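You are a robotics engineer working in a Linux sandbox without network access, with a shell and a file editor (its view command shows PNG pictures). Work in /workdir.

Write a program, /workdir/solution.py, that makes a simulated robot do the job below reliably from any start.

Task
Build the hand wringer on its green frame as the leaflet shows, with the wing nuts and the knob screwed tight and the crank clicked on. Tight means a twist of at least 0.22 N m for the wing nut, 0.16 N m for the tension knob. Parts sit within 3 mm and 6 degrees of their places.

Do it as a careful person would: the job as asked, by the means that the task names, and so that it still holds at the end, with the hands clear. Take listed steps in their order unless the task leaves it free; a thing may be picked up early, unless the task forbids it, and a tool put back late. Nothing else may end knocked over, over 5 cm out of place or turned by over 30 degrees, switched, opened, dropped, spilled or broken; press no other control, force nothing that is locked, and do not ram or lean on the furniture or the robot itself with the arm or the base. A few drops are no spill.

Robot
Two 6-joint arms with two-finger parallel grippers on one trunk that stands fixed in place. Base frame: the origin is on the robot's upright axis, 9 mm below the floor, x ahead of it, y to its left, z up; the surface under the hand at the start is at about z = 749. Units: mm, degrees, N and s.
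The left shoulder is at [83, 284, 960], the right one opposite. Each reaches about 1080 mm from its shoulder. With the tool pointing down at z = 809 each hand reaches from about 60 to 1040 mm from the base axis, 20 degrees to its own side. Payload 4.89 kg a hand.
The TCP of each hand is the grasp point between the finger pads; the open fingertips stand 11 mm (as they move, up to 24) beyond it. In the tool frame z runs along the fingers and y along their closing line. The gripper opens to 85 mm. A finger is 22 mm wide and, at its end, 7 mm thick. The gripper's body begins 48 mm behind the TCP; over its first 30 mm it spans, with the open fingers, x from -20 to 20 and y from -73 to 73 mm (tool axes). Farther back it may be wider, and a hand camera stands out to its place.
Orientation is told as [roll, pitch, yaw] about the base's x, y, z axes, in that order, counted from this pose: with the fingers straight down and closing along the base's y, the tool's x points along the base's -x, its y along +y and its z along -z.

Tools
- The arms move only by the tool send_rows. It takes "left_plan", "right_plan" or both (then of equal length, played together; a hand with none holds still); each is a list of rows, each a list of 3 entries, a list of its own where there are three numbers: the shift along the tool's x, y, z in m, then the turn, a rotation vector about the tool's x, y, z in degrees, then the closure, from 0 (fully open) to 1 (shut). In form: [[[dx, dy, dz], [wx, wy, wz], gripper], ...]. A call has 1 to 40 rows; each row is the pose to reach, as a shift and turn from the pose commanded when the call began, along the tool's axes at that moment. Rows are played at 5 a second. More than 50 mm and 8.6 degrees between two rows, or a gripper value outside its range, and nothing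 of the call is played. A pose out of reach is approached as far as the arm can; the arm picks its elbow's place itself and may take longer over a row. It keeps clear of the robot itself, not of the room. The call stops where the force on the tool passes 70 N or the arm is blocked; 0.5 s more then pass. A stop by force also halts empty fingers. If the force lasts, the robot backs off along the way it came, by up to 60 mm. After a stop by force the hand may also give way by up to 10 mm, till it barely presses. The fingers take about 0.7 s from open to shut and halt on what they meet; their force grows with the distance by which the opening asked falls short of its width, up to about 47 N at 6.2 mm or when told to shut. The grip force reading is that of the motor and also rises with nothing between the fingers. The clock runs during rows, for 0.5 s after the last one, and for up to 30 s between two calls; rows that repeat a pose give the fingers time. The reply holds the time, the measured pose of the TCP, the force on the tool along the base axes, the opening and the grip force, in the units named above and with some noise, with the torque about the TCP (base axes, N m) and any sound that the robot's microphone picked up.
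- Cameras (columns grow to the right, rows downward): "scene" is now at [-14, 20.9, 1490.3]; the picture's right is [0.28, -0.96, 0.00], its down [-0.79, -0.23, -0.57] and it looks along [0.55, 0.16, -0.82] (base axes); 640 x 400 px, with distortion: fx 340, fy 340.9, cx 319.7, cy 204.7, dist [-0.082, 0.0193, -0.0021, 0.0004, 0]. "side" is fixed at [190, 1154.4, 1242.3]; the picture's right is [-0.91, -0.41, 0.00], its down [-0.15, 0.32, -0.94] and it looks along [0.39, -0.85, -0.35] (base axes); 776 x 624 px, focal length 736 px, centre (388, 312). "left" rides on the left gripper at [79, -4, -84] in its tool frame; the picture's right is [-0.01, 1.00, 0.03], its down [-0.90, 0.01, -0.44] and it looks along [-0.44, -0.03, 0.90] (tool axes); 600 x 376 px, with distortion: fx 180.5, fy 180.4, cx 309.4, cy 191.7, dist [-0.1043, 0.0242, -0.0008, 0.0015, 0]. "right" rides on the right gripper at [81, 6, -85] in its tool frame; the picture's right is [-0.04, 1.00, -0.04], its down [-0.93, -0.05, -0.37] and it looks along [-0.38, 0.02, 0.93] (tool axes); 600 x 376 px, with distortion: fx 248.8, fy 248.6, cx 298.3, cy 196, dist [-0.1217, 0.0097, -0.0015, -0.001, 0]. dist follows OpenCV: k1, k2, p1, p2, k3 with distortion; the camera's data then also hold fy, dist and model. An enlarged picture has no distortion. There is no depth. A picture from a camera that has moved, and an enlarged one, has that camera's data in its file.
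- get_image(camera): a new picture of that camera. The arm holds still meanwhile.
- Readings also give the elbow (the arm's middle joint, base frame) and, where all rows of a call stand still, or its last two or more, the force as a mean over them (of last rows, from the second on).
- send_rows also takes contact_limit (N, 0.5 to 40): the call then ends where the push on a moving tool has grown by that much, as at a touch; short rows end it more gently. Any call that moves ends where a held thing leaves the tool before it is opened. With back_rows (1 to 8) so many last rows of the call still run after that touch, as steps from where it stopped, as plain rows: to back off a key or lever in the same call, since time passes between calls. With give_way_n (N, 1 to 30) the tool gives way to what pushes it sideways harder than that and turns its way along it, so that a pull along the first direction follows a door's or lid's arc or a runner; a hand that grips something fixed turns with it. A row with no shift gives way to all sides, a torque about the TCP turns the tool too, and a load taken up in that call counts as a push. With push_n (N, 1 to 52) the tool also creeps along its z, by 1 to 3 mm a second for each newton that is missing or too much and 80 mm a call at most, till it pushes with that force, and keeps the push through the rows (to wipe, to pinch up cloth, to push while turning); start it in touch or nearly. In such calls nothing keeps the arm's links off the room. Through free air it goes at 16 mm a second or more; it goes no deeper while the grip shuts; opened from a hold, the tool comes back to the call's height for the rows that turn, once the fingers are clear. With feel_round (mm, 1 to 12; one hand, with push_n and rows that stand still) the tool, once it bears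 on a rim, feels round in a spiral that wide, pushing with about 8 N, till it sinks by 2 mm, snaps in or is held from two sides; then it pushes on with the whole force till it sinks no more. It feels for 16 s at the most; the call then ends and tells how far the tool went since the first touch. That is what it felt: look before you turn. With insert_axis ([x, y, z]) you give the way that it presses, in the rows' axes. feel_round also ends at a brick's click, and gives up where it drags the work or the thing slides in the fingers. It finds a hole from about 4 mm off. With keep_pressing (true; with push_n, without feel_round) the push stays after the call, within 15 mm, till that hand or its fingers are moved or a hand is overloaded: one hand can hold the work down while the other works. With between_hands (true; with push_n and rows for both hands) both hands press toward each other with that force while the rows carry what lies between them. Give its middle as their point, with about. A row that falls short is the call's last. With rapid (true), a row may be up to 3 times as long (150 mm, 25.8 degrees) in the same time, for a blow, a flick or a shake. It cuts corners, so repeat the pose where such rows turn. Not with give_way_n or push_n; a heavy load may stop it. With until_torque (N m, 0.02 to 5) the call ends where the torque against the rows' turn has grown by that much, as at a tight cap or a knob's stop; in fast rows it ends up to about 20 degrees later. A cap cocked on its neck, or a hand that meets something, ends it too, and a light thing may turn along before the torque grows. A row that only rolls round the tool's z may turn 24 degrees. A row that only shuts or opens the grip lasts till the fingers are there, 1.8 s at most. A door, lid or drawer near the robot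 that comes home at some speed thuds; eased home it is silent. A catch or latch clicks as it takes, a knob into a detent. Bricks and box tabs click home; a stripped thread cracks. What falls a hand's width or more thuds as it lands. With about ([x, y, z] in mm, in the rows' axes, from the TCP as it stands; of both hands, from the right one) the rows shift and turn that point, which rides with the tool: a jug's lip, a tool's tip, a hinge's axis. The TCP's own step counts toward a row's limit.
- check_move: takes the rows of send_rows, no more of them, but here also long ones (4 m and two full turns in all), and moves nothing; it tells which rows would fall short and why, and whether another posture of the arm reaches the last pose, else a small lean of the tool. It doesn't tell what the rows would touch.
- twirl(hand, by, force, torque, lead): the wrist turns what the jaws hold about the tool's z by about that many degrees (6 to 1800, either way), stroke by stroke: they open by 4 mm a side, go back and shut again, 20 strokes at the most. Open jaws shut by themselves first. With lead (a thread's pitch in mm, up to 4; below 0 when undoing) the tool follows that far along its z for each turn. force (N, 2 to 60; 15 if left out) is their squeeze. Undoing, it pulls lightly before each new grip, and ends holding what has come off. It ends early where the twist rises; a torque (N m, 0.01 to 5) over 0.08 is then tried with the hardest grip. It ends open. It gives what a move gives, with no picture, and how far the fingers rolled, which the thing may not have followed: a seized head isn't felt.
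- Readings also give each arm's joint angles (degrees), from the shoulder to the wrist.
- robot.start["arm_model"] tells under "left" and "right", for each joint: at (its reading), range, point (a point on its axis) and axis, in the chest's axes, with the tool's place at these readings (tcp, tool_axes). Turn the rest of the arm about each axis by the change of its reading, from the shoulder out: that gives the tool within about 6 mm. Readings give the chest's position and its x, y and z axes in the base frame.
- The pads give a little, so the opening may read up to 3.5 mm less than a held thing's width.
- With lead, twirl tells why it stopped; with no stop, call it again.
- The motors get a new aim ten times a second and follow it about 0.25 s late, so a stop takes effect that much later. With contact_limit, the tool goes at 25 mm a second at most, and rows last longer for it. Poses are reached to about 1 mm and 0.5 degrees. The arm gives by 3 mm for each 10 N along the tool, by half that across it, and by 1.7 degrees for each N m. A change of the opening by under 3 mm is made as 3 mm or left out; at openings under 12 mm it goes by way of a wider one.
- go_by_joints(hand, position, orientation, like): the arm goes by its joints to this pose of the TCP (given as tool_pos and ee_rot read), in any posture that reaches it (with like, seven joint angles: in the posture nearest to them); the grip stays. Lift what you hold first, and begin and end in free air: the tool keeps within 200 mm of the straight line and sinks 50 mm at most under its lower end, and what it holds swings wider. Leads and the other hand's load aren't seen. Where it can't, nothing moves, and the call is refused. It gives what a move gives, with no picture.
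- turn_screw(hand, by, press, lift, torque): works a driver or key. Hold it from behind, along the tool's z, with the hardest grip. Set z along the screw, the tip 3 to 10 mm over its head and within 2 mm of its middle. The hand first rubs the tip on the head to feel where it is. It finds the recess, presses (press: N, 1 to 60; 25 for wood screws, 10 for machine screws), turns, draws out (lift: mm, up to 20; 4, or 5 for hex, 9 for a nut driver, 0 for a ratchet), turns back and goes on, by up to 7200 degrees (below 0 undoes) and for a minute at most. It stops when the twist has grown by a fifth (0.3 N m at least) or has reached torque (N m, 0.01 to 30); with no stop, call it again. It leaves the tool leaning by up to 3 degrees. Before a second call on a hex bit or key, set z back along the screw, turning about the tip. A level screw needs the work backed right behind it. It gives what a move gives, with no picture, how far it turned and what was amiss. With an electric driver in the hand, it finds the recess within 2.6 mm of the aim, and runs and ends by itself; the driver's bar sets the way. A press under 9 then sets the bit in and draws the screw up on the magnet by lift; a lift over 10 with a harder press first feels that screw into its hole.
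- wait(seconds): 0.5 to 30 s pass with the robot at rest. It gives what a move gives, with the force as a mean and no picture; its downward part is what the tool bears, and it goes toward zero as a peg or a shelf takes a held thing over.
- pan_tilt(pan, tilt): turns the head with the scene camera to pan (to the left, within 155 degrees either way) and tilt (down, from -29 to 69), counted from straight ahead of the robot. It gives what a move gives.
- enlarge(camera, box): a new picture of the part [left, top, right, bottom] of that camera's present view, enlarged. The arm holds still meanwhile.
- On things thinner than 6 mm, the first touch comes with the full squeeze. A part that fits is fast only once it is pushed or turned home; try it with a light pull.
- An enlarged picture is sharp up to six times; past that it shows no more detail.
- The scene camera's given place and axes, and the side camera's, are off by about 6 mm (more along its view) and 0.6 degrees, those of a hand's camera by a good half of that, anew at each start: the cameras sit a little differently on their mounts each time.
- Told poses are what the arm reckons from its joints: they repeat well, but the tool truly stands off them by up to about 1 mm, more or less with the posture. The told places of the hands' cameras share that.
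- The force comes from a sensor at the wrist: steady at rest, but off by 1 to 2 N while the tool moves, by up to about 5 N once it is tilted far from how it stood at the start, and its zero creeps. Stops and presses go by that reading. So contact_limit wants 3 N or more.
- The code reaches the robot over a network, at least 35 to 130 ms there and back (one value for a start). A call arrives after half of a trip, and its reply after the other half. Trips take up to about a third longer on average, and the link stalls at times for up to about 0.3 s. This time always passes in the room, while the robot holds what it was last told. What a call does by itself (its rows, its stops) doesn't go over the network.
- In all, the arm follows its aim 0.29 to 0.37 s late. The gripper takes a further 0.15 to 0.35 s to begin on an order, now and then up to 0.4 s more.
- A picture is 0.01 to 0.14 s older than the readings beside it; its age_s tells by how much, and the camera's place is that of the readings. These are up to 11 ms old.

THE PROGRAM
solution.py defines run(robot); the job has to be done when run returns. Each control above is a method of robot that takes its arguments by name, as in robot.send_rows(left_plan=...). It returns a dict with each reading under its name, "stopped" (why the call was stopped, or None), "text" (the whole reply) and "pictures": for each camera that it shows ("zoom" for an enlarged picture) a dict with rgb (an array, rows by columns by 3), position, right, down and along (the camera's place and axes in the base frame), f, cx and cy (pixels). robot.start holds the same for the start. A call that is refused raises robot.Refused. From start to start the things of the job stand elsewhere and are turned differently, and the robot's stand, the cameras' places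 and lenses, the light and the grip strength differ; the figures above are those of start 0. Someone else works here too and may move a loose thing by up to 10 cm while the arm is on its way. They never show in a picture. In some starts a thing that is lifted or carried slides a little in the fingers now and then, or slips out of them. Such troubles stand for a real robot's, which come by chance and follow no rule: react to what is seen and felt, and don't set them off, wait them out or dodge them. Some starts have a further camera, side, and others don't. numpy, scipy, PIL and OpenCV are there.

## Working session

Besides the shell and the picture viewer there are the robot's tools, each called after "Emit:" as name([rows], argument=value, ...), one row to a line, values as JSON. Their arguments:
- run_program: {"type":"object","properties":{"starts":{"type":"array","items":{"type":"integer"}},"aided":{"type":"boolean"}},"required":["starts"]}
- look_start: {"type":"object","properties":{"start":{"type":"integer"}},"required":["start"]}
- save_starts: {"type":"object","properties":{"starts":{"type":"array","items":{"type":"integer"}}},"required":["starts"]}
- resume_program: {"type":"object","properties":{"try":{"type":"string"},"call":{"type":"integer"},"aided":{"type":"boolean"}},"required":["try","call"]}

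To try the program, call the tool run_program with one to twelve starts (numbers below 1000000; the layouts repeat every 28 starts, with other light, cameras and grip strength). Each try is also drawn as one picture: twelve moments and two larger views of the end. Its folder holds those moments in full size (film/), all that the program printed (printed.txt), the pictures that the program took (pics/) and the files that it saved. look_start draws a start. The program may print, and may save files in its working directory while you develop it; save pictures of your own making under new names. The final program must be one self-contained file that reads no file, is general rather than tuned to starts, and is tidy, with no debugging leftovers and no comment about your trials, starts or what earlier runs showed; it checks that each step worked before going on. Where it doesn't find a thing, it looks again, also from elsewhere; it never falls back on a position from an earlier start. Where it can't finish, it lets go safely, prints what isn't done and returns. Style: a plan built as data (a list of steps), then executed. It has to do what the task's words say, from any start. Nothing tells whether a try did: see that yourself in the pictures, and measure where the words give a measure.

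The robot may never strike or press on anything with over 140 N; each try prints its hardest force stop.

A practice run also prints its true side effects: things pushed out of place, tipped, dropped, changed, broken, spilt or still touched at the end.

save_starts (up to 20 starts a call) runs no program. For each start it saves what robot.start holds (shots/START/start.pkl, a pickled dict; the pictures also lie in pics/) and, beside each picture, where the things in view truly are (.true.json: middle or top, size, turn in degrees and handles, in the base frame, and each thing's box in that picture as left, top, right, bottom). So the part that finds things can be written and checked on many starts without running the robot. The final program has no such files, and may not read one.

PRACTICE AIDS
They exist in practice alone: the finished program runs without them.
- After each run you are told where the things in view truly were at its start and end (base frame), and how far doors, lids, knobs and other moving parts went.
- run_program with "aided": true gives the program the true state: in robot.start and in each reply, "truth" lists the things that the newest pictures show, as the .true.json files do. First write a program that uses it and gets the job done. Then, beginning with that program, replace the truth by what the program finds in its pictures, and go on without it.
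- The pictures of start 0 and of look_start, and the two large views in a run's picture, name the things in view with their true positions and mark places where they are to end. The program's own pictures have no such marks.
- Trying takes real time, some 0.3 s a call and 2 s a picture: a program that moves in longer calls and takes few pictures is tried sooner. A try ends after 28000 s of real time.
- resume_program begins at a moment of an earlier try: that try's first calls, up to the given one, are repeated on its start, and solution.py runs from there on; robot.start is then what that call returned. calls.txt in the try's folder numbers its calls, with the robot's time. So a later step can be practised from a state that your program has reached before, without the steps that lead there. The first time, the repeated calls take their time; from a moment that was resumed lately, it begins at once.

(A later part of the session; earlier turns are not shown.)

```bash
cd /workdir/dev; cat p1_geom.py p2_parts.py
```

```text
import functools
import itertools
import math
from dataclasses import dataclass, replace

import cv2
import numpy as np
from scipy.optimize import least_squares
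from scipy.spatial import ConvexHull, KDTree
from scipy.spatial.transform import Rotation


# ---------------------------------------------------------------- poses (4 x 4 matrices, mm and degrees)

def shift(x=0.0, y=0.0, z=0.0):
    T = np.eye(4)
    T[:3, 3] = x, y, z
    return T


def turn(x=0.0, y=0.0, z=0.0):
    T = np.eye(4)
    T[:3, :3] = cv2.Rodrigues(np.radians(np.array([x, y, z], float)))[0]
    return T


def motion(six):
    """The pose that is shifted by the first three numbers and turned by the last three."""
    T = turn(*six[3:])
    T[:3, 3] = six[:3]
    return T


def six_of(T):
    return np.r_[T[:3, 3], Rotation.from_matrix(T[:3, :3]).as_rotvec(degrees=True)]


def inv(T):
    U = np.eye(4)
    U[:3, :3] = T[:3, :3].T
    U[:3, 3] = -T[:3, :3].T @ T[:3, 3]
    return U


def apply(T, points):
    return np.asarray(points, float) @ T[:3, :3].T + T[:3, 3]


def unit(v):
    v = np.asarray(v, float)
    return v / np.maximum(np.linalg.norm(v, axis=-1, keepdims=True), 1e-9)


def heading(v):
    return math.degrees(math.atan2(v[1], v[0]))


def upright(pose):
    return shift(*pose[:3, 3]) @ turn(z=heading(pose[:3, 0]))


def wrap(angle, period=360.0):
    return (angle + period / 2) % period - period / 2


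def apart(A, B):
    """Distance and angle between two poses."""
    d = six_of(inv(A) @ B)
    return np.linalg.norm(d[:3]), np.linalg.norm(d[3:])


# ---------------------------------------------------------------- shapes made of convex solids

def box(xs, ys, zs):
    return np.array([(x, y, z) for x in xs for y in ys for z in zs], float)


def pm(half):
    return -half, half


def lathe(profile, at=(0, 0, 0), axis=2, sides=24):
    """A solid of revolution from (radius, height) pairs."""
    a = np.arange(sides) * 2 * np.pi / sides
    points = np.vstack([np.c_[r * np.cos(a), r * np.sin(a), np.full(sides, h)] for r, h in profile])
    return np.roll(points, axis + 1, axis=1) + at


def mirrored(solids, *axes):
    for axis in axes:
        solids = list(solids) + [s * np.where(np.arange(3) == axis, -1, 1) for s in solids]
    return solids


class Shape:
    """A union of convex solids, with the rims of its holes, and points strewn along its edges."""

    def __init__(self, solids, rims=(), step=2.0):
        self.solids = solids
        self.corners = np.vstack(list(solids) + [ring for ring, _ in rims])
        planes, edges, first = [], [], 0
        for k, solid in enumerate(solids):
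            hull = ConvexHull(solid)
            planes.append(np.unique(hull.equations.round(5), axis=0))
            for i, (triangle, others) in enumerate(zip(hull.simplices, hull.neighbors)):
                for opposite, j in enumerate(others):
                    n1, n2 = hull.equations[i, :3], hull.equations[j, :3]
                    if i < j and n1 @ n2 < 0.9995:
                        edges.append((*(np.delete(triangle, opposite) + first), k, *n1, *n2))
            first += len(solid)
        for ring, normal in rims:
            edges += [(first + i, first + (i + 1) % len(ring), -1, *normal, *normal) for i in range(len(ring))]
            first += len(ring)
        self.planes = np.vstack(planes)
        self.starts = np.cumsum([0] + [len(p) for p in planes[:-1]])
        self._strew(np.array(edges), step)
        self.low, self.high = self.corners.min(0), self.corners.max(0)
        self.centre = (self.low + self.high) / 2
        self.radius = np.linalg.norm(self.corners - self.centre, axis=1).max()
        skin = np.vstack([self.corners, self.points])
        self.skin = skin[np.unique(np.round(skin / 4), axis=0, return_index=True)[1]]

    def _strew(self, edges, step):
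        ends = edges[:, :2].astype(int)
        length = np.linalg.norm(self.corners[ends[:, 1]] - self.corners[ends[:, 0]], axis=1)
        count = np.maximum(1, np.round(length / step)).astype(int)
        which = np.repeat(np.arange(len(edges)), count)
        part = np.concatenate([(np.arange(n) + 0.5) / n for n in count])
        a, b = self.corners[ends[which, 0]], self.corners[ends[which, 1]]
        points, n1, n2 = a + (b - a) * part[:, None], edges[which, 3:6], edges[which, 6:9]
        rim = edges[which, 2] < 0
        off1 = self.depth(points + 0.1 * unit(n1 - n2) + 0.02 * n1) > 0
        off2 = self.depth(points + 0.1 * unit(n2 - n1) + 0.02 * n2) > 0
        ahead = self.depth(points + 0.1 * unit(n1 + n2)) > 0
        keep = rim | ~(off1 | off2) | ((off1 != off2) & ahead)
        self.points, self.along = points[keep], unit(b - a)[keep]
        self.n1, self.n2 = n1[keep], n2[keep]
        self.sharp = (rim | ((n1 * n2).sum(1) < 0.87))[keep]
        self.weight = (length / count / step)[which][keep]
        self.ends, self.part = ends[which][keep], part[keep]

    def depth(self, points):
        """How deep each point lies inside the shape (negative outside)."""
        height = points @ self.planes[:, :3].T + self.planes[:, 3]
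        return -np.maximum.reduceat(height, self.starts, axis=1).min(1)

    def hides(self, eye, points, slack=0.5):
        """Whether the shape lies between the eye and each point."""
        ray = (points - eye).astype(np.float32)
        rate = ray @ self.planes[:, :3].T.astype(np.float32)
        rate[np.abs(rate) < 1e-6] = 1e-6
        at = -(self.planes[:, :3] @ eye + self.planes[:, 3] + 0.05).astype(np.float32) / rate
        enter = np.maximum.reduceat(np.where(rate < 0, at, 0), self.starts, axis=1)
        leave = np.minimum.reduceat(np.where(rate > 0, at, 1), self.starts, axis=1)
        return ((leave - enter) * np.linalg.norm(ray, axis=1)[:, None] > slack * 0.1).any(1)

    def edges_seen(self, eye, most=None):
        """Indices of the edge points that show from the eye, and which of them are on an outline."""
        to_eye = eye - self.points
        f1, f2 = (self.n1 * to_eye).sum(1) > 0, (self.n2 * to_eye).sum(1) > 0
        index = np.flatnonzero((f1 != f2) | (self.sharp & f1))
        if most and len(index) > most:
            index = index[np.linspace(0, len(index) - 1, most).astype(int)]
        index = index[~self.hides(eye, self.points[index])]
        return index, (f1 != f2)[index]


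def distance(shape, pose, other, other_pose, limit):
    """About how far two shapes are apart, up to the limit; negative where they overlap."""
    T = inv(other_pose) @ pose
    if np.linalg.norm(apply(T, shape.centre) - other.centre) < shape.radius + other.radius + limit:
        for a, b, U in ((shape, other, T), (other, shape, inv(T))):
            points = apply(U, a.skin)
            points = points[((points > b.low - limit) & (points < b.high + limit)).all(1)]
            if len(points):
                limit = min(limit, -b.depth(points).max())
    return limit


# ---------------------------------------------------------------- pictures

class Picture:
    """A picture with its camera. A hand's picture keeps the tool's pose, so the camera's mount can be corrected."""

    def __init__(self, data, pose=None, tool=None):
        self.rgb = data["rgb"]
        self.height, self.width = self.rgb.shape[:2]
        self.f = np.array([data["f"], data.get("fy", data["f"])], float)
        self.centre = np.array([data["cx"], data["cy"]], float)
        self.dist = None if data.get("dist") is None else np.array(data["dist"], float)
        self.pose = camera_pose(data) if pose is None else pose
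        self.tool = tool
        self.smooth = cv2.GaussianBlur(np.sqrt(self.rgb.astype(np.float32) + 6) * 16, (0, 0), 0.8)

    def pixels(self, points):
        """Pixels of points that are given in the camera's axes."""
        xy = points[:, :2] / np.maximum(points[:, 2:], 1.0)
        if self.dist is not None:
            k1, k2, p1, p2, _ = self.dist
            x, y = xy.T
            r2 = np.minimum(x * x + y * y, 0.9 / (3 * abs(k1)) if k2 < 0.45 * k1 * k1 else 9)
            xy = xy * (1 + k1 * r2 + k2 * r2 * r2)[:, None] + np.c_[2 * p1 * x * y + p2 * (r2 + 2 * x * x),
                                                                    2 * p2 * x * y + p1 * (r2 + 2 * y * y)]
        return xy * self.f + self.centre

    def project(self, points):
        return self.pixels(apply(inv(self.pose), np.atleast_2d(points)))

    def inside(self, uv, margin=0):
        return (uv >= margin).all(-1) & (uv <= np.array([self.width, self.height]) - 1 - margin).all(-1)

    def rays(self, uv):
        xy = (np.atleast_2d(uv) - self.centre) / self.f
        if self.dist is not None:
            xy = cv2.undistortPointsIter(xy[:, None].astype(float), np.eye(3), self.dist, None, None,
                                         (cv2.TERM_CRITERIA_COUNT, 30, 0))[:, 0]
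        return unit(np.c_[xy, np.ones(len(xy))] @ self.pose[:3, :3].T)

    def on_level(self, uv, z):
        """Where the rays of these pixels meet the level z."""
        rays = self.rays(uv)
        return self.pose[:3, 3] + rays * (z - self.pose[2, 3]) / np.minimum(rays[:, 2:], -0.05)

    def scale(self, point):
        """Pixels to the millimetre at a point."""
        return self.f[0] / max((point - self.pose[:3, 3]) @ self.pose[:3, 2], 30.0)


def camera_pose(data):
    T = shift(*data["position"])
    T[:3, :3] = Rotation.from_matrix(np.c_[data["right"], data["down"], data["along"]]).as_matrix()
    return T


def sample(image, uv):
    uv = uv.astype(np.float32)
    flat = uv.reshape(len(uv), -1, 2)
    values = cv2.remap(image, flat[..., 0], flat[..., 1], cv2.INTER_LINEAR, borderMode=cv2.BORDER_REPLICATE)
    return values.reshape(uv.shape[:-1] + image.shape[2:])


# ---------------------------------------------------------------- fitting a shape to the edges in pictures

def shown_edges(picture, shape, in_camera, screens=(), most=700):
    """The edge points that show when the shape has this pose in the camera's axes: indices, pixels, normals,
    and which are on an outline. Screens are other shapes, with their poses in the base frame, that may hide it."""
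    index, outline = shape.edges_seen(inv(in_camera)[:3, 3], most)
    points = apply(in_camera, shape.points[index])
    uv = picture.pixels(points)
    along = picture.pixels(points + 0.2 * shape.along[index] @ in_camera[:3, :3].T) - uv
    keep = picture.inside(uv, 3) & (points[:, 2] > 20)
    keep &= np.linalg.norm(along, axis=1) * points[:, 2] > 0.05 * picture.f[0]
    for screen, pose in screens:
        if keep.any():
            T = inv(pose) @ picture.pose
            keep[keep] = ~screen.hides(T[:3, 3], apply(T, points[keep]))
    return index[keep], uv[keep], unit(along[keep])[:, ::-1] * [1, -1], outline[keep]


def edge_offsets(picture, uv, normal, reach, choices=3):
    """The strongest edges across each point within reach pixels: their offsets and strengths."""
    steps = np.arange(-math.ceil(reach) - 2, math.ceil(reach) + 3)
    line = uv[:, None] + normal[:, None] * steps[:, None]
    side = (normal[:, ::-1] * [1, -1])[:, None]
    profile = sum(sample(picture.smooth, line + k * side) for k in (-2, -1, 0, 1, 2)) / 5
    slope = np.linalg.norm(profile[:, 2:] - profile[:, :-2], axis=2) / 2
    before, here, after = slope[:, :-2], slope[:, 1:-1], slope[:, 2:]
    peak = np.where((here > before) & (here >= after), here, 0)
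    offset = steps[2:-2] + 0.5 * (before - after) / np.minimum(before - 2 * here + after, -1e-6)
    best = np.argsort(-peak, axis=1)[:, :choices]
    return np.take_along_axis(offset, best, 1), np.take_along_axis(peak, best, 1)


def edge_matches(picture, shape, in_camera, reach, screens, most=700):
    """For the shape's edge points: their indices, normals and which are on an outline; where the picture has edges
    across them within reach (mm), how far these are trusted, and the reach in pixels. None if the shape is hidden."""
    index, uv, normal, outline = shown_edges(picture, shape, in_camera, screens, most)
    if len(index) < 5:
        return None
    width = max(reach * picture.f[0] / np.median(apply(in_camera, shape.points[index])[:, 2]), 2.0)
    offset, strength = edge_offsets(picture, uv, normal, width)
    trust = np.clip((strength - 1.0) / np.where(outline, 9.0, 6.0)[:, None], 0, 1)
    return index, normal, outline, (uv * normal).sum(1)[:, None] + offset, trust, width


def promise(picture, shape, in_camera, screens):
    """A quick measure of how well the picture's edges agree with this pose."""
    match = edge_matches(picture, shape, in_camera, 1.2, screens, 200)
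    return match[4].max(1).mean() if match else 0


def evidence(picture, shape, pose, screens):
    """The length (mm) of the picture's edges that the shape accounts for, less that of its edges which are not there."""
    index, uv, normal, _ = shown_edges(picture, shape, inv(picture.pose) @ pose, screens, None)
    if len(index) < 5:
        return 0
    scale = picture.scale(apply(pose, shape.centre))
    offset, strength = edge_offsets(picture, uv, normal, max(0.7 * scale, 1), 1)
    held = np.clip((strength[:, 0] - 1) / 3, 0, 1)
    uv = uv + normal * offset * (held[:, None] > 0)
    gaps = uv[:, None] - uv
    same = (np.linalg.norm(gaps, axis=2) < 5 * scale) & (np.abs((gaps * normal).sum(2)) < 1.5)
    return 10 * (held - 0.5) @ (shape.weight[index] / (same @ shape.weight[index]))


@dataclass
class Fit:
    x: np.ndarray
    support: float = 0.0      # the share of the outline that has an edge under it
    merit: float = 0.0        # how closely all its edges are met


def fit_edges(views, shape, place, spread, reaches, screens=(), start=0.0):
    """Finds the numbers x for which the shape, at place(x, picture) in each camera's axes, lies on the pictures'
    edges. spread tells how far each number may be from zero; reaches (mm) are the search widths, round by round."""
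    x, spread = np.zeros(len(spread)) + start, np.asarray(spread, float)
    for reach in reaches:
        matches = [(picture, edge_matches(picture, shape, place(x, picture), reach, screens)) for picture in views]
        matches = [(picture, *match) for picture, match in matches if match]
        for narrowing in (0.7, 0.5, 0.35, 0.3):
            lhs, rhs, held, shown = np.diag(1 / spread ** 2), -x / spread ** 2, np.zeros(2), np.full(2, 1e-9)
            for picture, index, normal, outline, found, trust, width in matches:
                def across(y):
                    return (picture.pixels(apply(place(y, picture), shape.points[index])) * normal).sum(1)
                now = across(x)
                slope = np.stack([(across(x + 0.01 * e) - now) / 0.01 for e in np.eye(len(x))], 1)
                miss = found - now[:, None]
                vote = trust * np.exp(-0.5 * (miss / max(width * narrowing, 0.7)) ** 2)
                pick = vote.argmax(1)[:, None]
                miss, vote = np.take_along_axis(miss, pick, 1)[:, 0], np.take_along_axis(vote, pick, 1)[:, 0]
                length = shape.weight[index]
                lhs += slope.T @ (slope * (0.5 * vote * length)[:, None])
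< truncated lines 333-349 >
... pose fitted to the pictures, and the fit's support. The six spreads count about the shape's
    middle, along the given axes (those of the base if none are given)."""
    pivot = shift(*apply(pose, shape.centre))
    if axes is not None:
        pivot[:3, :3] = axes[:3, :3]
    rest = inv(pivot) @ pose

    def place(x, picture):
        return inv(picture.pose) @ pivot @ motion(x) @ rest
    fit = fit_edges(views, shape, place, spread, reaches, screens)
    if shake:
        fit = shaken(fit, views, shape, place, spread, screens)
    return pivot @ motion(fit.x) @ rest, fit.support


# ---------------------------------------------------------------- the gripper

X, Y, Z = np.eye(3)
FULL_GAP = 85.0


def fingertip(gap):
    """How far the fingertips stand beyond the TCP at this opening."""
    return math.sqrt(57.5 ** 2 - (37 - (FULL_GAP - gap) / 2) ** 2) - 33


def slab(half, outline):
    return np.array([(x, y, z) for y, z in outline for x in pm(half)], float)


@functools.lru_cache(None)
def gripper(gap, whole=True):
    """The gripper in the tool's axes, at an opening of whole millimetres; if whole, with its wrist and camera."""
    y, t = gap / 2, fingertip(gap)
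    swing = math.asin(37 / 57.5) - math.asin((37 - (FULL_GAP - gap) / 2) / 57.5)
    ky = 30.6 + 31.5 * math.cos(swing) + 3.75 * math.sin(swing)
    kz = -83.5 + 31.5 * math.sin(swing) - 3.75 * math.cos(swing)
    finger = [box(pm(11), (y, y + 7), (t - 37.5, t)),
              slab(7.5, [(y + 7, t - 4), (y + 12.5, t - 6), (y + 13, t - 38), (y + 7, t - 38)]),
              slab(13.5, [(y + 7, t - 42), (y + 28, t - 44), (y + 31, t - 49), (ky + 6, kz), (ky, kz - 6), (ky - 6, kz)]),
              slab(19.5, [(y + 2, t - 43), (y + 8, t - 38), (y + 14, t - 44), (19, -82), (8, -77)]),
              slab(7, [(25, -90), (ky, kz - 6), (ky, kz + 6), (25, -78)])]
    body = [np.vstack([box(pm(17), pm(24), (-60,)), lathe([(39, -100), (39, -145)], sides=12)]),
            lathe([(41, -145), (41, -200)], sides=12), box((-55, -30), pm(25), (-130, -85)),
            apply(shift(86, 0, -94) @ turn(y=-25), box(pm(19), pm(21), pm(17))), box((35, 80), pm(8), (-130, -98))]
    return Shape(mirrored(finger, 1) + (body if whole else body[:1]), step=5.0)


@dataclass(eq=False)
class Grasp:
    pose: np.ndarray      # of the tool, in the part's axes
    width: float
    cost: float = 0.0
    slack: float = 13.0   # how much wider the fingers open

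    @property
    def opening(self):
        return min(FULL_GAP, self.width + self.slack)

    def narrow(self):
        return replace(self, slack=7.0)


ALL_ROUND = tuple(range(-180, 180, 15))


def pinches(points, closing, width, beyond, tilts=(0,), approach=-Z):
    """Grasps that close through one of the points and whose fingertips reach so far beyond it; the tool is
    tilted about the closing line, and either way round. Earlier points and depths are the better ones."""
    found = []
    for (i, point), (j, depth), tilt in itertools.product(enumerate(points), enumerate(beyond), tilts):
        z = turn(*closing * tilt)[:3, :3] @ approach
        T = shift(*(point + z * (depth - fingertip(width))))
        T[:3, :3] = np.c_[np.cross(closing, z), closing, z]
        found += [Grasp(T @ turn(z=spin), width, 0.5 * i + j + abs(tilt) / 15) for spin in (0, 180)]
    return found


def along(ys, z):
    return [(0, y, z) for y in ys]


# ---------------------------------------------------------------- the wringer
# The frame's axes: x across it, y along the rollers toward the gears, z up from the table under its middle.

POST_Y, POST_TOP, SLOT_FLOOR, STUD_TOP = 105.0, 198.0, 58.0, 226.3
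GREY_AXIS, WHITE_AXIS, BRIDGE_TOP, BOSS_TOP, BAR_TOP = 82.0, 127.5, 210.0, 218.0, 191.0
STUDS = ((-26.0, POST_Y), (26.0, -POST_Y))


def rim(radius, at, axis=2, side=1):
    return lathe([(radius, 0)], at, axis, 16), side * np.eye(3)[axis]


def peg(radius, bottom, top, x=0.0, y=0.0, chamfer=1.2):
    return lathe([(radius, bottom), (radius, top - chamfer), (radius - chamfer, top)], (x, y, 0), sides=16)


def frame_shape():
    post = np.vstack([box((10.5, 36), (100, 110), (SLOT_FLOOR, POST_TOP - 5)), box((13.5, 36), (101.5, 108.5), (POST_TOP,))])
    solids = mirrored([post, box((30.2, 83.8), (73.2, 99.8), (73, 80)), peg(3.5, 80, 91.3, 60, 82)], 0, 1)
    solids += mirrored([box(pm(36), (100, 110), (8, SLOT_FLOOR)), box(pm(19.8), (88, 91), (8, 12))], 1)
    solids += mirrored([box((28, 31), pm(59.8), (8, 12)), box((32.8, 36.6), (110, 149), (50, 60)),
                        box((24, 32.8), (110, 117), (50, 59))], 0)
    solids += [box(pm(44.6), (-121.8, 150.5), (0, 8)), box(pm(36.6), (110, 149), (8, 50)),
               box(pm(36.6), (149, 152.3), (50, 60.5))]
    for x, y in STUDS:
        solids += [peg(4, POST_TOP, STUD_TOP, x, y, 1.0), peg(3.85, POST_TOP, 208.3, -x, y)]
    return Shape(solids, step=3.0)


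def bearing_solids():
    horn = np.vstack([box((10.3, 18), (5.7, 11.7), (14,)), box((11.8, 18), (7.1, 11.7), (23,))])
    return [box(pm(10), pm(5.7), (0, 14))] + mirrored([box(pm(18), (5.7, 11.7), (0, 14))], 1) + mirrored([horn], 0, 1)


def roller_solids():
    return [lathe([(21, -91.5), (23, -89.5), (23, 89.5), (21, 91.5)], axis=1, sides=32),
            lathe([(9.9, -120.5), (9.9, 120.5)], axis=1), lathe([(25.8, 120.5), (25.8, 132.5)], axis=1)]


def pan_outline(inset, z):
    corner = np.array([(19.9, 79.9, z)]) + (6 - inset) * np.array([X, unit(X + Y), Y])
    return np.vstack([corner, corner[::-1] * [-1, 1, 1], corner * [-1, -1, 1], corner[::-1] * [1, -1, 1]])


def nut_solids():
    outline = ((6, 1.8), (11.5, 1.8), (19.8, 12), (19.8, 21.3), (12.8, 21.3), (6, 10))
    return [lathe([(9, 0), (9, 11)])] + mirrored([np.array([(x, y, z) for x, z in outline for y in pm(1.8)])], 0)


def knob_solids():
    head = lathe([(10.2, 44.6), (19.1, 48.4), (19.1, 59), (17.6, 60.5)], sides=36)
    lobes = 1 + 0.04 * np.cos(6 * np.arctan2(head[:, 1:2], head[:, :1])) * [1, 1, 0]
    return [head * lobes, lathe([(4, 0), (4.9, 1), (4.9, 44.6)], sides=16)]


def leaflet_shape():
    lean = turn(y=30)
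    cells = [box((0,), (y, y + 134.4), (z, z + 87))[[0, 1, 3, 2]] for y in (-201.6, -67.2, 67.2) for z in (8, 95, 182)]
    return Shape([apply(lean, box((0, 2), pm(210), (0, 297)))], [(apply(lean, cell), -lean[:3, 0]) for cell in cells], step=6.0)


def spins(step, height=0.0):
    """Turns about z in these steps; with a height, also those of a part of that height turned upside down."""
    flips = [UPRIGHT] + [shift(z=height) @ turn(y=180)] * bool(height)
    return [flip @ turn(z=angle) for flip in flips for angle in range(0, 360, step)]


UPRIGHT = np.eye(4)


@dataclass(eq=False)
class Kind:
    name: str
    paints: str                   # of its solids, in order; the last one is for all the rest
    shape: Shape
    hollow: Shape = None          # its shape with the inner walls, where only these tell which way up it lies
    count: int = 1
    twins: tuple = (UPRIGHT,)     # turns that leave it the same
    faces: tuple = (UPRIGHT,)     # turns from its own axes to the ways in which it lies; it is set down on the first
    tumbled: tuple = ()           # further ways in which it may come to lie
    toppling: tuple = ()          # leans from which it topples onto the first face
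    holds: tuple = ()             # grasps with which it is fitted
    others: tuple = ()            # further grasps, to move it or to turn it over on the table
    raised: float = 0.0           # how far above the table it is kept
    round: bool = False           # whether its turn about its own z is of no account
    wrench: Grasp = None          # the grasp with which it is screwed down
    pitch: float = 0.0

    def __post_init__(self):
        self.faces = [self.resting(face, self.raised) for face in self.faces]
        self.tumbled = [self.resting(face, 0) for face in self.tumbled]
        self.toppling = [self.resting(face, 0) for face in self.toppling]

    def resting(self, face, height):
        x, y, _ = apply(face, self.shape.centre)
        return shift(-x, -y, height - apply(face, self.shape.corners)[:, 2].min()) @ face


LITTLE = (0, -15, 15)
SLIGHT = LITTLE + (-30, 30)
HALFWAY = (-45, 45, -37, 37, -53, 53)

FRAME = Kind("frame", "green", frame_shape())
UPPER_FRAME = Shape([solid for solid in FRAME.shape.solids if solid[:, 2].max() > 15], step=6.0)
PAN = Kind(
    "drip pan", "steel", Shape([np.vstack([pan_outline(0, 0), pan_outline(0, 21.7)])], [(pan_outline(2, 21.7), Z)]),
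    hollow=Shape([box(pm(23.9), pm(83.9), (0, 2))] + mirrored([box((23.9, 25.9), pm(82), (0, 21.7))], 0)
                 + mirrored([box(pm(22), (83.9, 85.9), (0, 21.7))], 1)),
    twins=spins(180), tumbled=[turn(x=180), turn(x=90), turn(y=90)],
    holds=pinches(along((22, 10, 35), 15), X, 52, (6,), LITTLE),
    others=pinches(along((0, 45), 15), X, 52, (6,), SLIGHT) + pinches(along((66,), 11), X, 52, (6, 1.5), ALL_ROUND)
    + pinches(along((0, 35), 7), X, 52, (6,), SLIGHT, Z)
    + pinches([(-14, y, 11) for y in (0, 70)], Z, 21.7, (6,), (0,) + HALFWAY, X))
PALE = Kind(
    "pale bearing block", "wood", Shape(bearing_solids(), step=1.0),
    count=2, twins=spins(180), tumbled=[turn(x=90), turn(y=90), turn(x=180)],
    holds=pinches([(0, 0, 9.5)], Y, 23.4, (4.5, 1.5, -0.5), SLIGHT + (-45, 45, -53, 53)),
    others=pinches([(0, 0, 9.5)], Y, 23.4, (4.5, 0), ALL_ROUND) + pinches([(0, 0, 9.5)], X, 36, (4.5, 0), ALL_ROUND))
DARK = Kind(
    "dark bearing block", "brown",
    Shape([solid * [1, 1, -1] + [0, 0, 23] for solid in bearing_solids()] + [peg(5.2, 23, 34, chamfer=2)], step=1.0),
    count=2, twins=spins(180), tumbled=[turn(x=90), turn(y=90), turn(x=126), turn(y=143.4)],
    holds=pinches([(0, 0, 17)], Y, 23.4, (4,), SLIGHT),
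    others=pinches([(0, 0, 16)], Y, 23.4, (5, 0), ALL_ROUND) + pinches([(0, 0, 16)], X, 36, (5, 0), ALL_ROUND))
SPRING = Kind(
    "coil spring", "wire", Shape([lathe([(9.2, 0.5), (9.2, 27)])], [rim(6.8, (0, 0, 27)), rim(6.8, (0, 0, 0.5), side=-1)], step=1.0),
    count=2, twins=spins(30, 27.5), tumbled=[turn(x=90)], round=True,
    holds=pinches([(0, 0, 17)], Y, 18.4, (5,), SLIGHT),
    others=pinches([(0, 0, 16)], Y, 18.4, (5, 0, -1.5), ALL_ROUND))
GREY = Kind(
    "grey roller", "grey steel", Shape(roller_solids() + [lathe([(6.3, -139), (6.3, -120.5)], axis=1)]),
    tumbled=[turn(x=0.8)], raised=4.9,
    holds=pinches(along((15, -15, 28), 0), X, 46, (11,), LITTLE))
WHITE = Kind("white roller", "white steel", Shape(roller_solids()), tumbled=[turn(x=0.8)], raised=4.9, holds=GREY.holds)
BAR = Kind(
    "pressure bar", "brown", Shape([box(pm(15), pm(98.4), (0, 12))] + mirrored([box(pm(9.7), (98.4, 115.2), (0, 12))], 1)),
    twins=spins(180, 12), tumbled=[turn(y=90)], toppling=[turn(y=40)],
    holds=pinches(along((0, 20, 40), 7), X, 30, (4.5, 2), LITTLE),
    others=pinches(along((60, 80), 7), X, 30, (4.5, 0), SLIGHT) + pinches([(-8, y, 6) for y in (0, 60)], Z, 12, (4,), (0,), X))
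GUARD = Kind(
    "gear guard", "red",
    Shape([box(pm(31.9), (12.4, 14.9), (0, 107.7)), box(pm(29.4), (-14.9, 12.4), (105.2, 107.7))]
          + mirrored([box((29.4, 31.9), (-14.9, 12.4), (0, 107.7))], 0)),
    tumbled=[turn(x=90), turn(x=-90), turn(y=90), turn(y=-90), turn(x=180)],
    holds=pinches([(0, 3, 97)], X, 64, (8,), SLIGHT),
    others=pinches([(0, 0, 95), (0, 0, 80)], X, 64, (8, 4), ALL_ROUND) + pinches([(-22, 0, 99), (22, 0, 99)], Y, 29.8, (8,), ALL_ROUND))
BRIDGE = Kind(
    "top bridge", "green",
    Shape([box(pm(13.9), pm(93.6), (0, 12)), lathe([(13, 12), (13, 20)])] + mirrored([box(pm(35.9), (93.6, 116.4), (0, 12))], 1),
          [rim(4.75, (x, y, 12)) for x in pm(26) for y in pm(POST_Y)] + [rim(6.6, (0, 0, 20))]),
    twins=spins(180), tumbled=[turn(x=175.6), turn(x=90), turn(y=90)], toppling=[turn(y=40)],
    holds=pinches(along((0, 20, 40), 7), X, 28, (4.5, 2), LITTLE),
    others=pinches(along((60, 75), 7), X, 28, (4.5, 0), SLIGHT) + pinches(along((101,), 6), X, 72, (4, -4.5), ALL_ROUND)
    + pinches(along((25, 60), 5), X, 28, (4.5,), LITTLE, Z) + pinches([(-6, y, 6) for y in pm(30)], Z, 12, (8,), (0,), X))
NUT = Kind(
    "wing nut", "brass", Shape(nut_solids(), [rim(3.9, (0, 0, 0), side=-1), rim(3.9, (0, 0, 11))], step=1.0),
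    count=2, twins=spins(180), faces=[UPRIGHT] + [turn(x=90) @ turn(z=roll) for roll in (0, -21, 21)],
    tumbled=[turn(x=125)], round=True,
    holds=pinches([(0, 0, 10.5)], X, 39.8, (1.3, -0.2, -1.9, -3.5), (0,) + HALFWAY),
    others=pinches([(0, 0, 15)], X, 39.8, (2.2, 1), (-118, 118)) + pinches([(0, 0, 16)], X, 39.8, (6,), (-90, 90)),
    wrench=pinches([(0, 0, 16.5)], X, 39.8, (8,))[0], pitch=1.25)
KNOB = Kind(
    "tension knob", "black steel", Shape(knob_solids(), step=1.0),
    twins=spins(60), faces=[turn(x=90) @ turn(z=90), turn(x=90)], tumbled=[turn(x=72), turn(x=180)], round=True,
    holds=pinches([(0, 0, 55)], Y, 38.9, (8,), HALFWAY),
    others=pinches([(0, 0, 55)], Y, 38.9, (8, -4), ALL_ROUND) + pinches([(0, 0, 30), (0, 0, 15)], Y, 9.8, (4,), ALL_ROUND)
    + pinches([(0, 12, 53.5)], Z, 14, (4,), SLIGHT, -Y),
    wrench=pinches([(0, 0, 55)], Y, 38.9, (12,))[0], pitch=1.5)
BOARD = Kind(
    "feed board", "wood", Shape([box(pm(26), pm(97), (0, 12))], [rim(4.25, (0, y, 12)) for y in pm(82)]),
    count=2, twins=spins(180), tumbled=[turn(y=90)], toppling=[turn(y=40)],
    holds=[grasp for depth, tilts in ((4.5, (0,)), (2.5, pm(15)), (0, pm(30)))
           for grasp in pinches(along((0, 25, -25, 50, -50), 7), X, 52, (depth,), tilts)],
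    others=pinches(along((75,), 7), X, 52, (4.5, 0), SLIGHT) + pinches([(-16, y, 6) for y in (0, *pm(60))], Z, 12, (8,), (0,), X))
CRANK = Kind(
    "crank", "red red wood",
    Shape([lathe([(12.8, -23.5), (12.8, 0)], axis=1), box((0, 65.5), (-21.8, -12.2), pm(4.8)),
           lathe([(8.8, -21.8), (13, -32), (13, -76), (9, -82)], (58, 0, 0), axis=1)],
          [(box(pm(5.85), (0,), pm(5.85))[[0, 1, 3, 2]], Y)], step=1.5),
    tumbled=[turn(y=180)],
    holds=[g for side in (-Z, Z) for g in pinches([(58, -45, 0), (58, -62, 0)], X, 26, (10, 7, 5), SLIGHT, side)],
    others=[g for side in (-Z, Z) for g in pinches([(28, -17, 0)], Y, 9.8, (9, 4), SLIGHT, side)
            + pinches([(0, -12, 0)], Y, 23.5, (8, 4), SLIGHT, side)])
SQUARE = Shape([np.vstack([box(pm(5.5), (-17.3, 0), pm(5.5)), box(pm(4), (-18.8,), pm(4))]),      # the grey roller's end
                lathe([(9.9, 0), (9.9, 3.5)], axis=1)], step=0.7)
STAND = Kind(
    "wooden stand", "wood", Shape([box(pm(26), pm(26), (0, 3.3)), box(pm(20), pm(20), (3.3, 24))]),
    twins=spins(90), faces=[UPRIGHT, turn(x=180)])
CRADLE = Kind("cradle", "wood", Shape([box(pm(20), pm(49), (0, 5))] + mirrored([box(pm(72), (48, 62), (0, 8))], 1)))
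LEAFLET = Kind("leaflet", "print", leaflet_shape())
FACING = (FRAME, LEAFLET)      # these face the robot
LOOSE = (GUARD, BRIDGE, CRANK, BOARD, BAR, GREY, WHITE, PAN, KNOB, STAND, DARK, NUT, PALE, SPRING)
```

```bash
cd /workdir/dev; sed -n 330,352p p1_geom.py; cat p3_robot.py p5_world.py
```

```text
                miss, vote = np.take_along_axis(miss, pick, 1)[:, 0], np.take_along_axis(vote, pick, 1)[:, 0]
                length = shape.weight[index]
                lhs += slope.T @ (slope * (0.5 * vote * length)[:, None])
                rhs += slope.T @ (miss * 0.5 * vote * length)
                held += (length * outline * np.minimum(1, 3 * vote)) @ (np.abs(miss) < max(1.5, width / 2)), length @ np.sqrt(vote)
                shown += length @ outline, length.sum()
            x = x + np.linalg.solve(lhs, rhs)
    return Fit(x, *held / shown)


def shaken(fit, views, shape, place, spread, screens):
    """The best of a fit and of further fits from close by, as it may have caught on a neighbouring edge."""
    sizes = np.r_[[1.6] * 3, [min(8, 100 / shape.radius)] * 3, np.zeros(len(spread) - 6)]
    starts = [fit.x + sign * step for step in np.diag(sizes)[(np.array(spread) >= 1) & (sizes > 0)] for sign in (-1, 1)]
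    return max([fit] + [fit_edges(views, shape, place, spread, (1.2, 0.8, 0.6), screens, start) for start in starts],
               key=lambda other: other.merit)


def refine(views, shape, pose, spread, reaches, screens=(), axes=None, shake=False):
    """The shape's pose fitted to the pictures, and the fit's support. The six spreads count about the shape's
    middle, along the given axes (those of the base if none are given)."""
    pivot = shift(*apply(pose, shape.centre))
    if axes is not None:


# ---------------------------------------------------------------- the arms and cameras

class Trouble(Exception):
    """Something did not go as it should; the step looks again and retries."""


DOWN = turn(y=180)
SCATTER = np.diag([0.3, 0.3, 0.3, 0.2, 0.2, 0.2]) ** 2


def upright_tool(x, y, z, yaw=0.0):
    return shift(x, y, z) @ turn(z=yaw) @ DOWN


def between(A, B, length=40.0, angle=7.5):
    """Poses in even steps from A (left out) to B."""
    d = six_of(inv(A) @ B)
    n = max(1, math.ceil(np.linalg.norm(d[:3]) / length), math.ceil(np.linalg.norm(d[3:]) / angle))
    return [A @ motion(d * k / n) for k in range(1, n + 1)]


def enlarged(robot, camera, view, points, margin):
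    """An enlarged picture of the part of the view that holds the points."""
    near = np.atleast_2d(points)
    near = near[(near - view.pose[:3, 3]) @ view.pose[:3, 2] > 25]
    size = np.array([view.width, view.height], float)
    uv = np.clip(view.project(near), 0, size) if len(near) else np.array([[0, 0], size])
    pad = margin * view.scale(near.mean(0)) if len(near) else 0
    half = size / 2 * np.clip(((np.ptp(uv, axis=0) + 2 * pad) / size).max(), 1 / 6, 1)
    if half[0] > 0.42 * size[0]:
        return robot.get_image(camera=camera)["pictures"][camera]
    middle = np.clip((uv.min(0) + uv.max(0)) / 2, half, size - half)
    return robot.enlarge(camera=camera, box=[int(v) for v in np.r_[middle - half, middle + half]])["pictures"]["zoom"]


class Arm:
    def __init__(self, robot, name):
        self.robot, self.name = robot, name
        self.side = 1 if name == "left" else -1
        model = robot.start["arm_model"][name]
        point, axis = np.array(model["point"]) + robot.start["chest position"], np.array(model["axis"])
        across, wrist = axis[1], point[6] + axis[6] * ((point[5] - point[6]) @ axis[6])
        self.shoulder = np.r_[point[0, :2], point[1, 2]]
        self.upper, self.fore, self.knuckle = (np.linalg.norm(np.cross(b - a, across)) for a, b in
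                                               ((point[1], point[3]), (point[3], point[4]), (point[4], wrist)))
        self.offset = (wrist - point[0]) @ across
        self.hand = np.linalg.norm(np.array(model["tcp"]) + robot.start["chest position"] - wrist)
        self.closure, self.load = 0.0, None
        self.barred = []          # places to which the wrist did not get
        self.leeway = 0           # by how much it may go beyond what is easy for it
        self.read(robot.start)
        self.aim, self.doubt = self.pose, 0.05 * SCATTER
        self.view = Picture(robot.start["pictures"][name])
        self.told_mount = inv(self.pose) @ self.view.pose
        self.mount = self.told_mount.copy()

    def read(self, reply):
        self.pose = shift(*reply[self.name + "_tool_pos"])
        self.pose[:3, :3] = Rotation.from_euler("xyz", reply[self.name + "_ee_rot"], degrees=True).as_matrix() @ DOWN[:3, :3]
        self.gap = reply[self.name + "_finger_gap"]
        self.force = np.array(reply[self.name + "_contact_force"])
        self.torque = np.array(reply[self.name + "_wrist_torque"])
        self.spin = reply[self.name + "_joint angles"][-1]
        self.reply = reply
        return reply

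    def posture(self, tool):
        """For a pose of the tool: the arm's heading, the wrist's spin and points along the arm's last links,
        or None where the arm cannot take it with ease."""
        z = tool[:3, 2]
        wrist = tool[:3, 3] - self.hand * z
        span = wrist - self.shoulder
        if math.hypot(*span[:2]) < abs(self.offset) + 60 or (wrist[0] < 230 - self.leeway and abs(wrist[1]) < 300):
            return None
        course = math.atan2(span[1], span[0]) - math.asin(self.offset / math.hypot(*span[:2]))
        ahead = np.array([math.cos(course), math.sin(course), 0])
        across = np.array([-ahead[1], ahead[0], 0])
        if abs(z @ across) > 0.93 + self.leeway / 3000:
            return None
        link = unit(np.cross(z, across))
        knuckle = wrist - self.knuckle * link
        r, h = (knuckle - self.shoulder) @ ahead, knuckle[2] - self.shoulder[2]
        cosine = (r * r + h * h - self.upper ** 2 - self.fore ** 2) / (2 * self.upper * self.fore)
        if not -0.88 - self.leeway / 3000 < cosine < 0.975 + self.leeway / 3000:
            return None
        bend = math.acos(cosine)
        lean = math.atan2(r, h) - math.atan2(self.fore * math.sin(bend), self.upper + self.fore * cosine)
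        pitch = math.degrees(lean + bend + math.atan2(link[2], link @ ahead))
        spin = math.degrees(math.atan2(-np.cross(link, tool[:3, 0]) @ -z, -link @ tool[:3, 0]))
        if not -55 < pitch < 262:
            return None
        elbow = self.shoulder + self.upper * (math.sin(lean) * ahead + math.cos(lean) * Z)
        forearm = knuckle - self.offset * across
        outward = -np.sign(self.offset) * across
        links = ((wrist + 45 * z, wrist - 20 * z), (wrist, knuckle - 20 * link), (knuckle, forearm + 25 * outward), (forearm, elbow))
        links = np.vstack([np.linspace(a, b, 2 + int(np.linalg.norm(a - b) / 35)) for a, b in links])
        if np.linalg.norm(links[:, :2] - self.shoulder[:2] * [1, -1], axis=1).min() < 300 - self.leeway:
            return None
        return math.degrees(course), spin, links

    def reckon(self, aim, doubt=0.0, at_rest=True):
        """Rows count from the commanded pose, which is not told: it is tracked, and drawn toward the measured one."""
        step = inv(self.aim) @ aim
        carry = np.kron(np.eye(2), step[:3, :3].T)
        carry[:3, 3:] = step[:3, :3].T @ np.cross(np.radians(step[:3, 3]), np.eye(3))
        self.aim, self.doubt = aim, carry @ self.doubt @ carry.T + (doubt + 0.003) * SCATTER
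        miss = six_of(inv(aim) @ self.pose)
        if np.linalg.norm(miss[:3]) > 12: say("  MISS", self.robot._n, miss, at_rest, self.force, self.reply[self.name + "_joint angles"])      # dev
        if at_rest and np.linalg.norm(self.force[:2]) < 4 and abs(self.force[2]) < 9:
            if miss @ np.linalg.solve(self.doubt + SCATTER, miss) > 40:
                self.doubt += 20 * SCATTER
            gain = self.doubt @ np.linalg.inv(self.doubt + SCATTER)
            self.aim, self.doubt = aim @ motion(gain @ miss), self.doubt - gain @ self.doubt

    def halted(self, expected):
        """Whether the last call stopped early, as it might. Any other stop is trouble, and so is a load that is gone."""
        stopped = self.reply["stopped"] or ""
        if self.load and (self.gap < self.load.gap - 4 or "left the tool" in stopped):
            say("  SLIP", self.robot._n, stopped[:60], self.gap, self.load.gap, self.pose[:3, 3], self.pose[:3, 3] - self.load.thing.centre)      # dev
            raise Trouble("the %s slipped from the fingers" % self.load.thing.kind.name)
        if stopped and not expected:
            raise Trouble(stopped)
        return bool(stopped)

    def follow(self, poses, gap=None, settle=0, **stops):
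        """Plays the poses, as rows; returns whether one of the stops ended them."""
        if gap is not None:
            self.closure = float(np.clip(1 - gap / FULL_GAP, 0, 1))
        poses = list(poses) + [poses[-1]] * settle
        while poses:
            back, rows = inv(self.aim), []
            for pose in poses[:40]:
                d = six_of(back @ pose)
                if np.linalg.norm(d[3:]) > 165:
                    break
                rows.append([(d[:3] / 1000).tolist(), d[3:].tolist(), self.closure])
            if self.read(self.robot.send_rows(**{self.name + "_plan": rows}, **stops))["stopped"]:
                line = [T for a, b in zip([self.aim] + poses, poses[:len(rows)]) for T in between(a, b, 0.5, 0.5)]
                self.reckon(min(line, key=lambda T: sum(apart(T, self.pose))), 2)
            else:
                self.reckon(poses[len(rows) - 1], at_rest=len(rows) == len(poses))
            if self.halted(stops):
                return True
            poses = poses[len(rows):]
            if poses:
                poses = between(self.aim, poses[0], 48, 8.4) + poses[1:]
        return False

    def move(self, goal, length=40.0, angle=7.5, **options):
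        return self.follow(between(self.aim, goal, length, angle), **options)

    def settle_at(self, goal):
        """Goes gently to a nearby pose, exactly if it is in free air."""
        for _ in range(3):
            if self.move(goal, 5, 2, settle=1, contact_limit=12) or apart(self.pose, goal)[0] < 0.7:
                break

    def feel_to(self, goal, limit=6.0, length=3.0):
        """Goes straight to the pose, slowly; returns whether the tool met something on the way."""
        return self.move(goal, length, 1.5, contact_limit=limit)

    def roll(self, angle, step=22.5, pitch=0.0, **stops):
        """Turns the tool about its own axis, along a thread of that pitch; returns whether a stop ended the turn."""
        count = math.ceil(abs(angle) / step)
        for turns in np.array_split(np.full(count, angle / count), math.ceil(count / 40)):
            before = self.spin
            rows = [[[0, 0, pitch * a / 360e3], [0, 0, a], self.closure] for a in turns.cumsum().tolist()]
            stopped = self.read(self.robot.send_rows(**{self.name + "_plan": rows}, **stops))["stopped"]
            done = before - self.spin if stopped else turns.sum()
            self.reckon(self.aim @ shift(z=pitch * done / 360) @ turn(z=done), 2 if stopped else 0)
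            if self.halted(stops):
                return True
        return False

    def retreat(self, length=50):
        """Draws the hand back along its fingers, as far as the arm goes with ease."""
        poses = between(self.aim, self.aim @ shift(z=-length), 15)
        self.follow(poses[:2] + list(itertools.takewhile(self.posture, poses[2:])), settle=1)

    def set_gap(self, gap):
        self.follow([self.aim], gap)

    def look(self, points, margin=12.0):
        self.view.pose = self.pose @ self.mount
        data = enlarged(self.robot, self.name, self.view, points, margin)
        tool = camera_pose(data) @ inv(self.told_mount)
        return Picture(data, tool @ self.mount, tool)

    def screen(self, picture):
        return gripper(round(min(max(self.gap, 0), FULL_GAP)), False), picture.tool


# ---------------------------------------------------------------- what stands where, and the ways between

@dataclass(eq=False)
class Thing:
    kind: Kind
    pose: np.ndarray
    state: str = "loose"      # or "held", "lost", "fitted", "fixed"

    @property
    def corners(self):
        return apply(self.pose, self.kind.shape.corners)

    @property
    def centre(self):
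        return apply(self.pose, self.kind.shape.centre)


@dataclass
class Load:
    thing: Thing
    grasp: Grasp
    pose: np.ndarray          # of the thing, in the tool's axes
    gap: float = 0.0

    def tool_at(self, pose):
        """The tool's pose that brings the thing to this pose."""
        spin = heading((self.grasp.pose @ self.pose)[:3, 0]) if self.thing.kind.round else 0
        return pose @ turn(z=spin) @ inv(self.pose)


def lifted(pose, height):
    return shift(z=height) @ pose


def backed(tool, length):
    return tool @ shift(z=-length)


def lean_and_yaw(tool):
    """The tool's orientation as a lean from straight down, after a turn about the upright."""
    axis = np.cross(-Z, tool[:3, 2])
    lean = unit(axis) * math.degrees(math.atan2(np.linalg.norm(axis), -tool[2, 2]))
    return lean, heading(-(turn(*-lean) @ tool)[:3, 0])


BENCH_HEIGHT = 745.0      # a first guess, till the frame is found


class World:
    LINK_RADIUS = 62.0

    def __init__(self, robot):
        self.robot = robot
        self.arms = [Arm(robot, "left"), Arm(robot, "right")]
        self.things = []
        self.frame = None

    @property
    def table(self):
        return self.frame.pose[2, 3] if self.frame else BENCH_HEIGHT

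    def of(self, kind, state=None):
        return [thing for thing in self.things if thing.kind is kind and state in (None, thing.state)]

    def screens(self, picture, arm=None, but=None):
        """What may hide a thing in this picture."""
        near = [(t.kind.shape, t.pose) for t in self.things if t is not but and t.state != "held"]
        return near + ([arm.screen(picture)] if arm else [])

    def clearance(self, arm, tool, gap, load=None, skip=(), limit=25.0, floor=True):
        """How far the hand, its arm and its load keep from everything, up to the limit; None if out of reach."""
        posture = arm.posture(tool)
        if posture is None:
            return None
        links = posture[2]
        bodies = [(gripper(round(gap)), tool)] + ([(load.thing.kind.shape, tool @ load.pose)] if load else [])
        if floor:
            limit = min(limit, min(apply(T, s.corners)[:, 2].min() for s, T in bodies) - self.table + 1)
        limit = min(limit, links[:, 2].min() - self.LINK_RADIUS - self.table)
        for thing in self.things:
            if thing.state != "held" and thing not in skip and not (load and thing is load.thing):
                for shape, pose in bodies:
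                    limit = distance(shape, pose, thing.kind.shape, thing.pose, limit)
                near = links[np.linalg.norm(links - thing.centre, axis=1) < thing.kind.shape.radius + 80]
                if len(near):
                    skin = apply(thing.pose, thing.kind.shape.skin[::3])
                    limit = min(limit, np.linalg.norm(near[:, None] - skin, axis=2).min() - self.LINK_RADIUS,
                                -thing.kind.shape.depth(apply(inv(thing.pose), near)).max() + 25)
        return limit

    def is_clear(self, arm, tools, gap, margin, **more):
        for tool in tools:
            room = self.clearance(arm, tool, gap, limit=margin, **more)
            if room is None or room < margin:
                return False
        return True

    def sweep(self, arm, A, B, height):
        """Up from A to the height, across to over B and down; the wrist keeps away from its stop."""
        (lean_a, yaw_a), (lean_b, yaw_b) = lean_and_yaw(A), lean_and_yaw(B)
        ends = [arm.posture(T) for T in (A, B)]
        yaw_a, yaw_b = (yaw if end is None else end[0] + end[1] + wrap(yaw - end[0] - end[1])
                        for yaw, end in zip((yaw_a, yaw_b), ends))
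        a, b = np.r_[A[:2, 3], max(height, A[2, 3]), lean_a, yaw_a], np.r_[B[:2, 3], max(height, B[2, 3]), lean_b, yaw_b]
        n = max(1, math.ceil(np.linalg.norm((b - a)[:3]) / 40),
                math.ceil((np.linalg.norm(lean_b - lean_a) + abs(yaw_b - yaw_a)) / 8))
        across = [shift(*v[:3]) @ turn(*v[3:6]) @ turn(z=v[6]) @ DOWN for v in np.linspace(a, b, n + 1)]
        rise = between(A, across[0]) if height > A[2, 3] + 0.5 else []
        sink = between(across[-1], B) if height > B[2, 3] + 0.5 else []
        return rise, across, sink

    def straight_route(self, arm, A, B, gap, load):
        """A low, clear way for the tool up from A, straight across and down to B, or None."""
        room = [self.clearance(arm, T, gap, load) for T in (A, B)]
        if room[1] is None:
            return None
        room = [-99 if r is None else min(r - 1.5, 12) for r in room]
        low, high = sorted((A[2, 3], B[2, 3]))

        @functools.lru_cache(None)
        def free_above(end, height):
            return room[end] == -99 or self.is_clear(arm, [lifted((A, B)[end], height)], gap, min(room[end], 2.5), load=load)
        for height in np.r_[np.arange(high, max(high + 1, self.table + 480), 30), np.arange(high - 50, low - 50, -50)]:
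            rise, across, sink = self.sweep(arm, A, B, height)
            postures = [arm.posture(T) for T in across[1:]]
            spun = [posture[1] for posture in postures if posture]
            halves = [T for a, b in zip(across[:-1], across[1:]) for T in between(a, b, 21, 4.2)]
            if all(postures) and np.abs(spun).max() < 174 and (np.abs(np.diff(spun)) < 60).all() \
                    and all(free_above(end, h) for end in (0, 1) for h in range(15, int(height - (A, B)[end][2, 3]) + 1, 15)) \
                    and self.is_clear(arm, halves[:-1], gap, max(room) if len(across) > 3 else min(room), load=load):
                return rise + across[1:] + sink
        return None

    def route(self, arm, A, B, gap, load=None):
        """A clear way from A to B, if need be with a step away from the frame or round by the robot's side; or None."""
        way, outward = self.straight_route(arm, A, B, gap, load), self.frame.pose[:3, 0] if self.frame else X
        if way or arm.posture(B) is None:
            return way
        asides = [shift(*outward * length) @ T for length in (-35, 35, -70, 70) for T in (A, B)]
        rounds = [upright_tool(x, arm.side * y, self.table + 350) for x, y in ((470, 250), (400, 60), (560, 480))]
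        overs = [upright_tool(*T[:2, 3], self.table + 310, lean_and_yaw(T)[1]) for T in (A, B)]
        for via in [backed(A, 60), backed(B, 60)] + overs + asides[:4] + rounds + asides[4:]:
            first = self.is_clear(arm, [via], gap, 4, load=load) and self.straight_route(arm, A, via, gap, load)
            second = first and self.straight_route(arm, via, B, gap, load)
            if second:
                return first + second
        return None

    def way_to(self, arm, goal, gap=None):
        """A clear way from where the hand is, if need be one that is less easy for the arm; or None."""
        way = None
        for leeway in (0, 30, 70):
            arm.leeway = leeway
            way = way or self.route(arm, arm.aim, goal, max(arm.gap, gap or 0, 0), arm.load)
        arm.leeway = 0
        return way

    def park_pose(self, arm):
        return upright_tool(330, arm.side * 740, self.table + 380, arm.side * 45)

    def go(self, arm, goal, gap=None):
        """Takes the tool to the goal, with the other arm out of the way."""
        other = self.arms[1 - self.arms.index(arm)]
        if goal is not None and apart(other.pose, self.park_pose(other))[0] > 20:
            self.go(other, None)
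        goal = self.park_pose(arm) if goal is None else goal
        roomy = self.way_to(arm, goal, gap)
        way = roomy or self.way_to(arm, goal)
        if way is None:
            raise Trouble("no clear way for the %s arm" % arm.name)
        arm.follow(way, gap if roomy else None, settle=2)
        if not roomy:
            arm.set_gap(gap)
        if 3 < apart(arm.pose, goal)[0] < 60:
            arm.settle_at(goal)
        if apart(arm.pose, goal)[0] > 8:
            arm.barred.append(backed(goal, arm.hand)[:3, 3])
            raise Trouble("the %s arm fell short" % arm.name)
```

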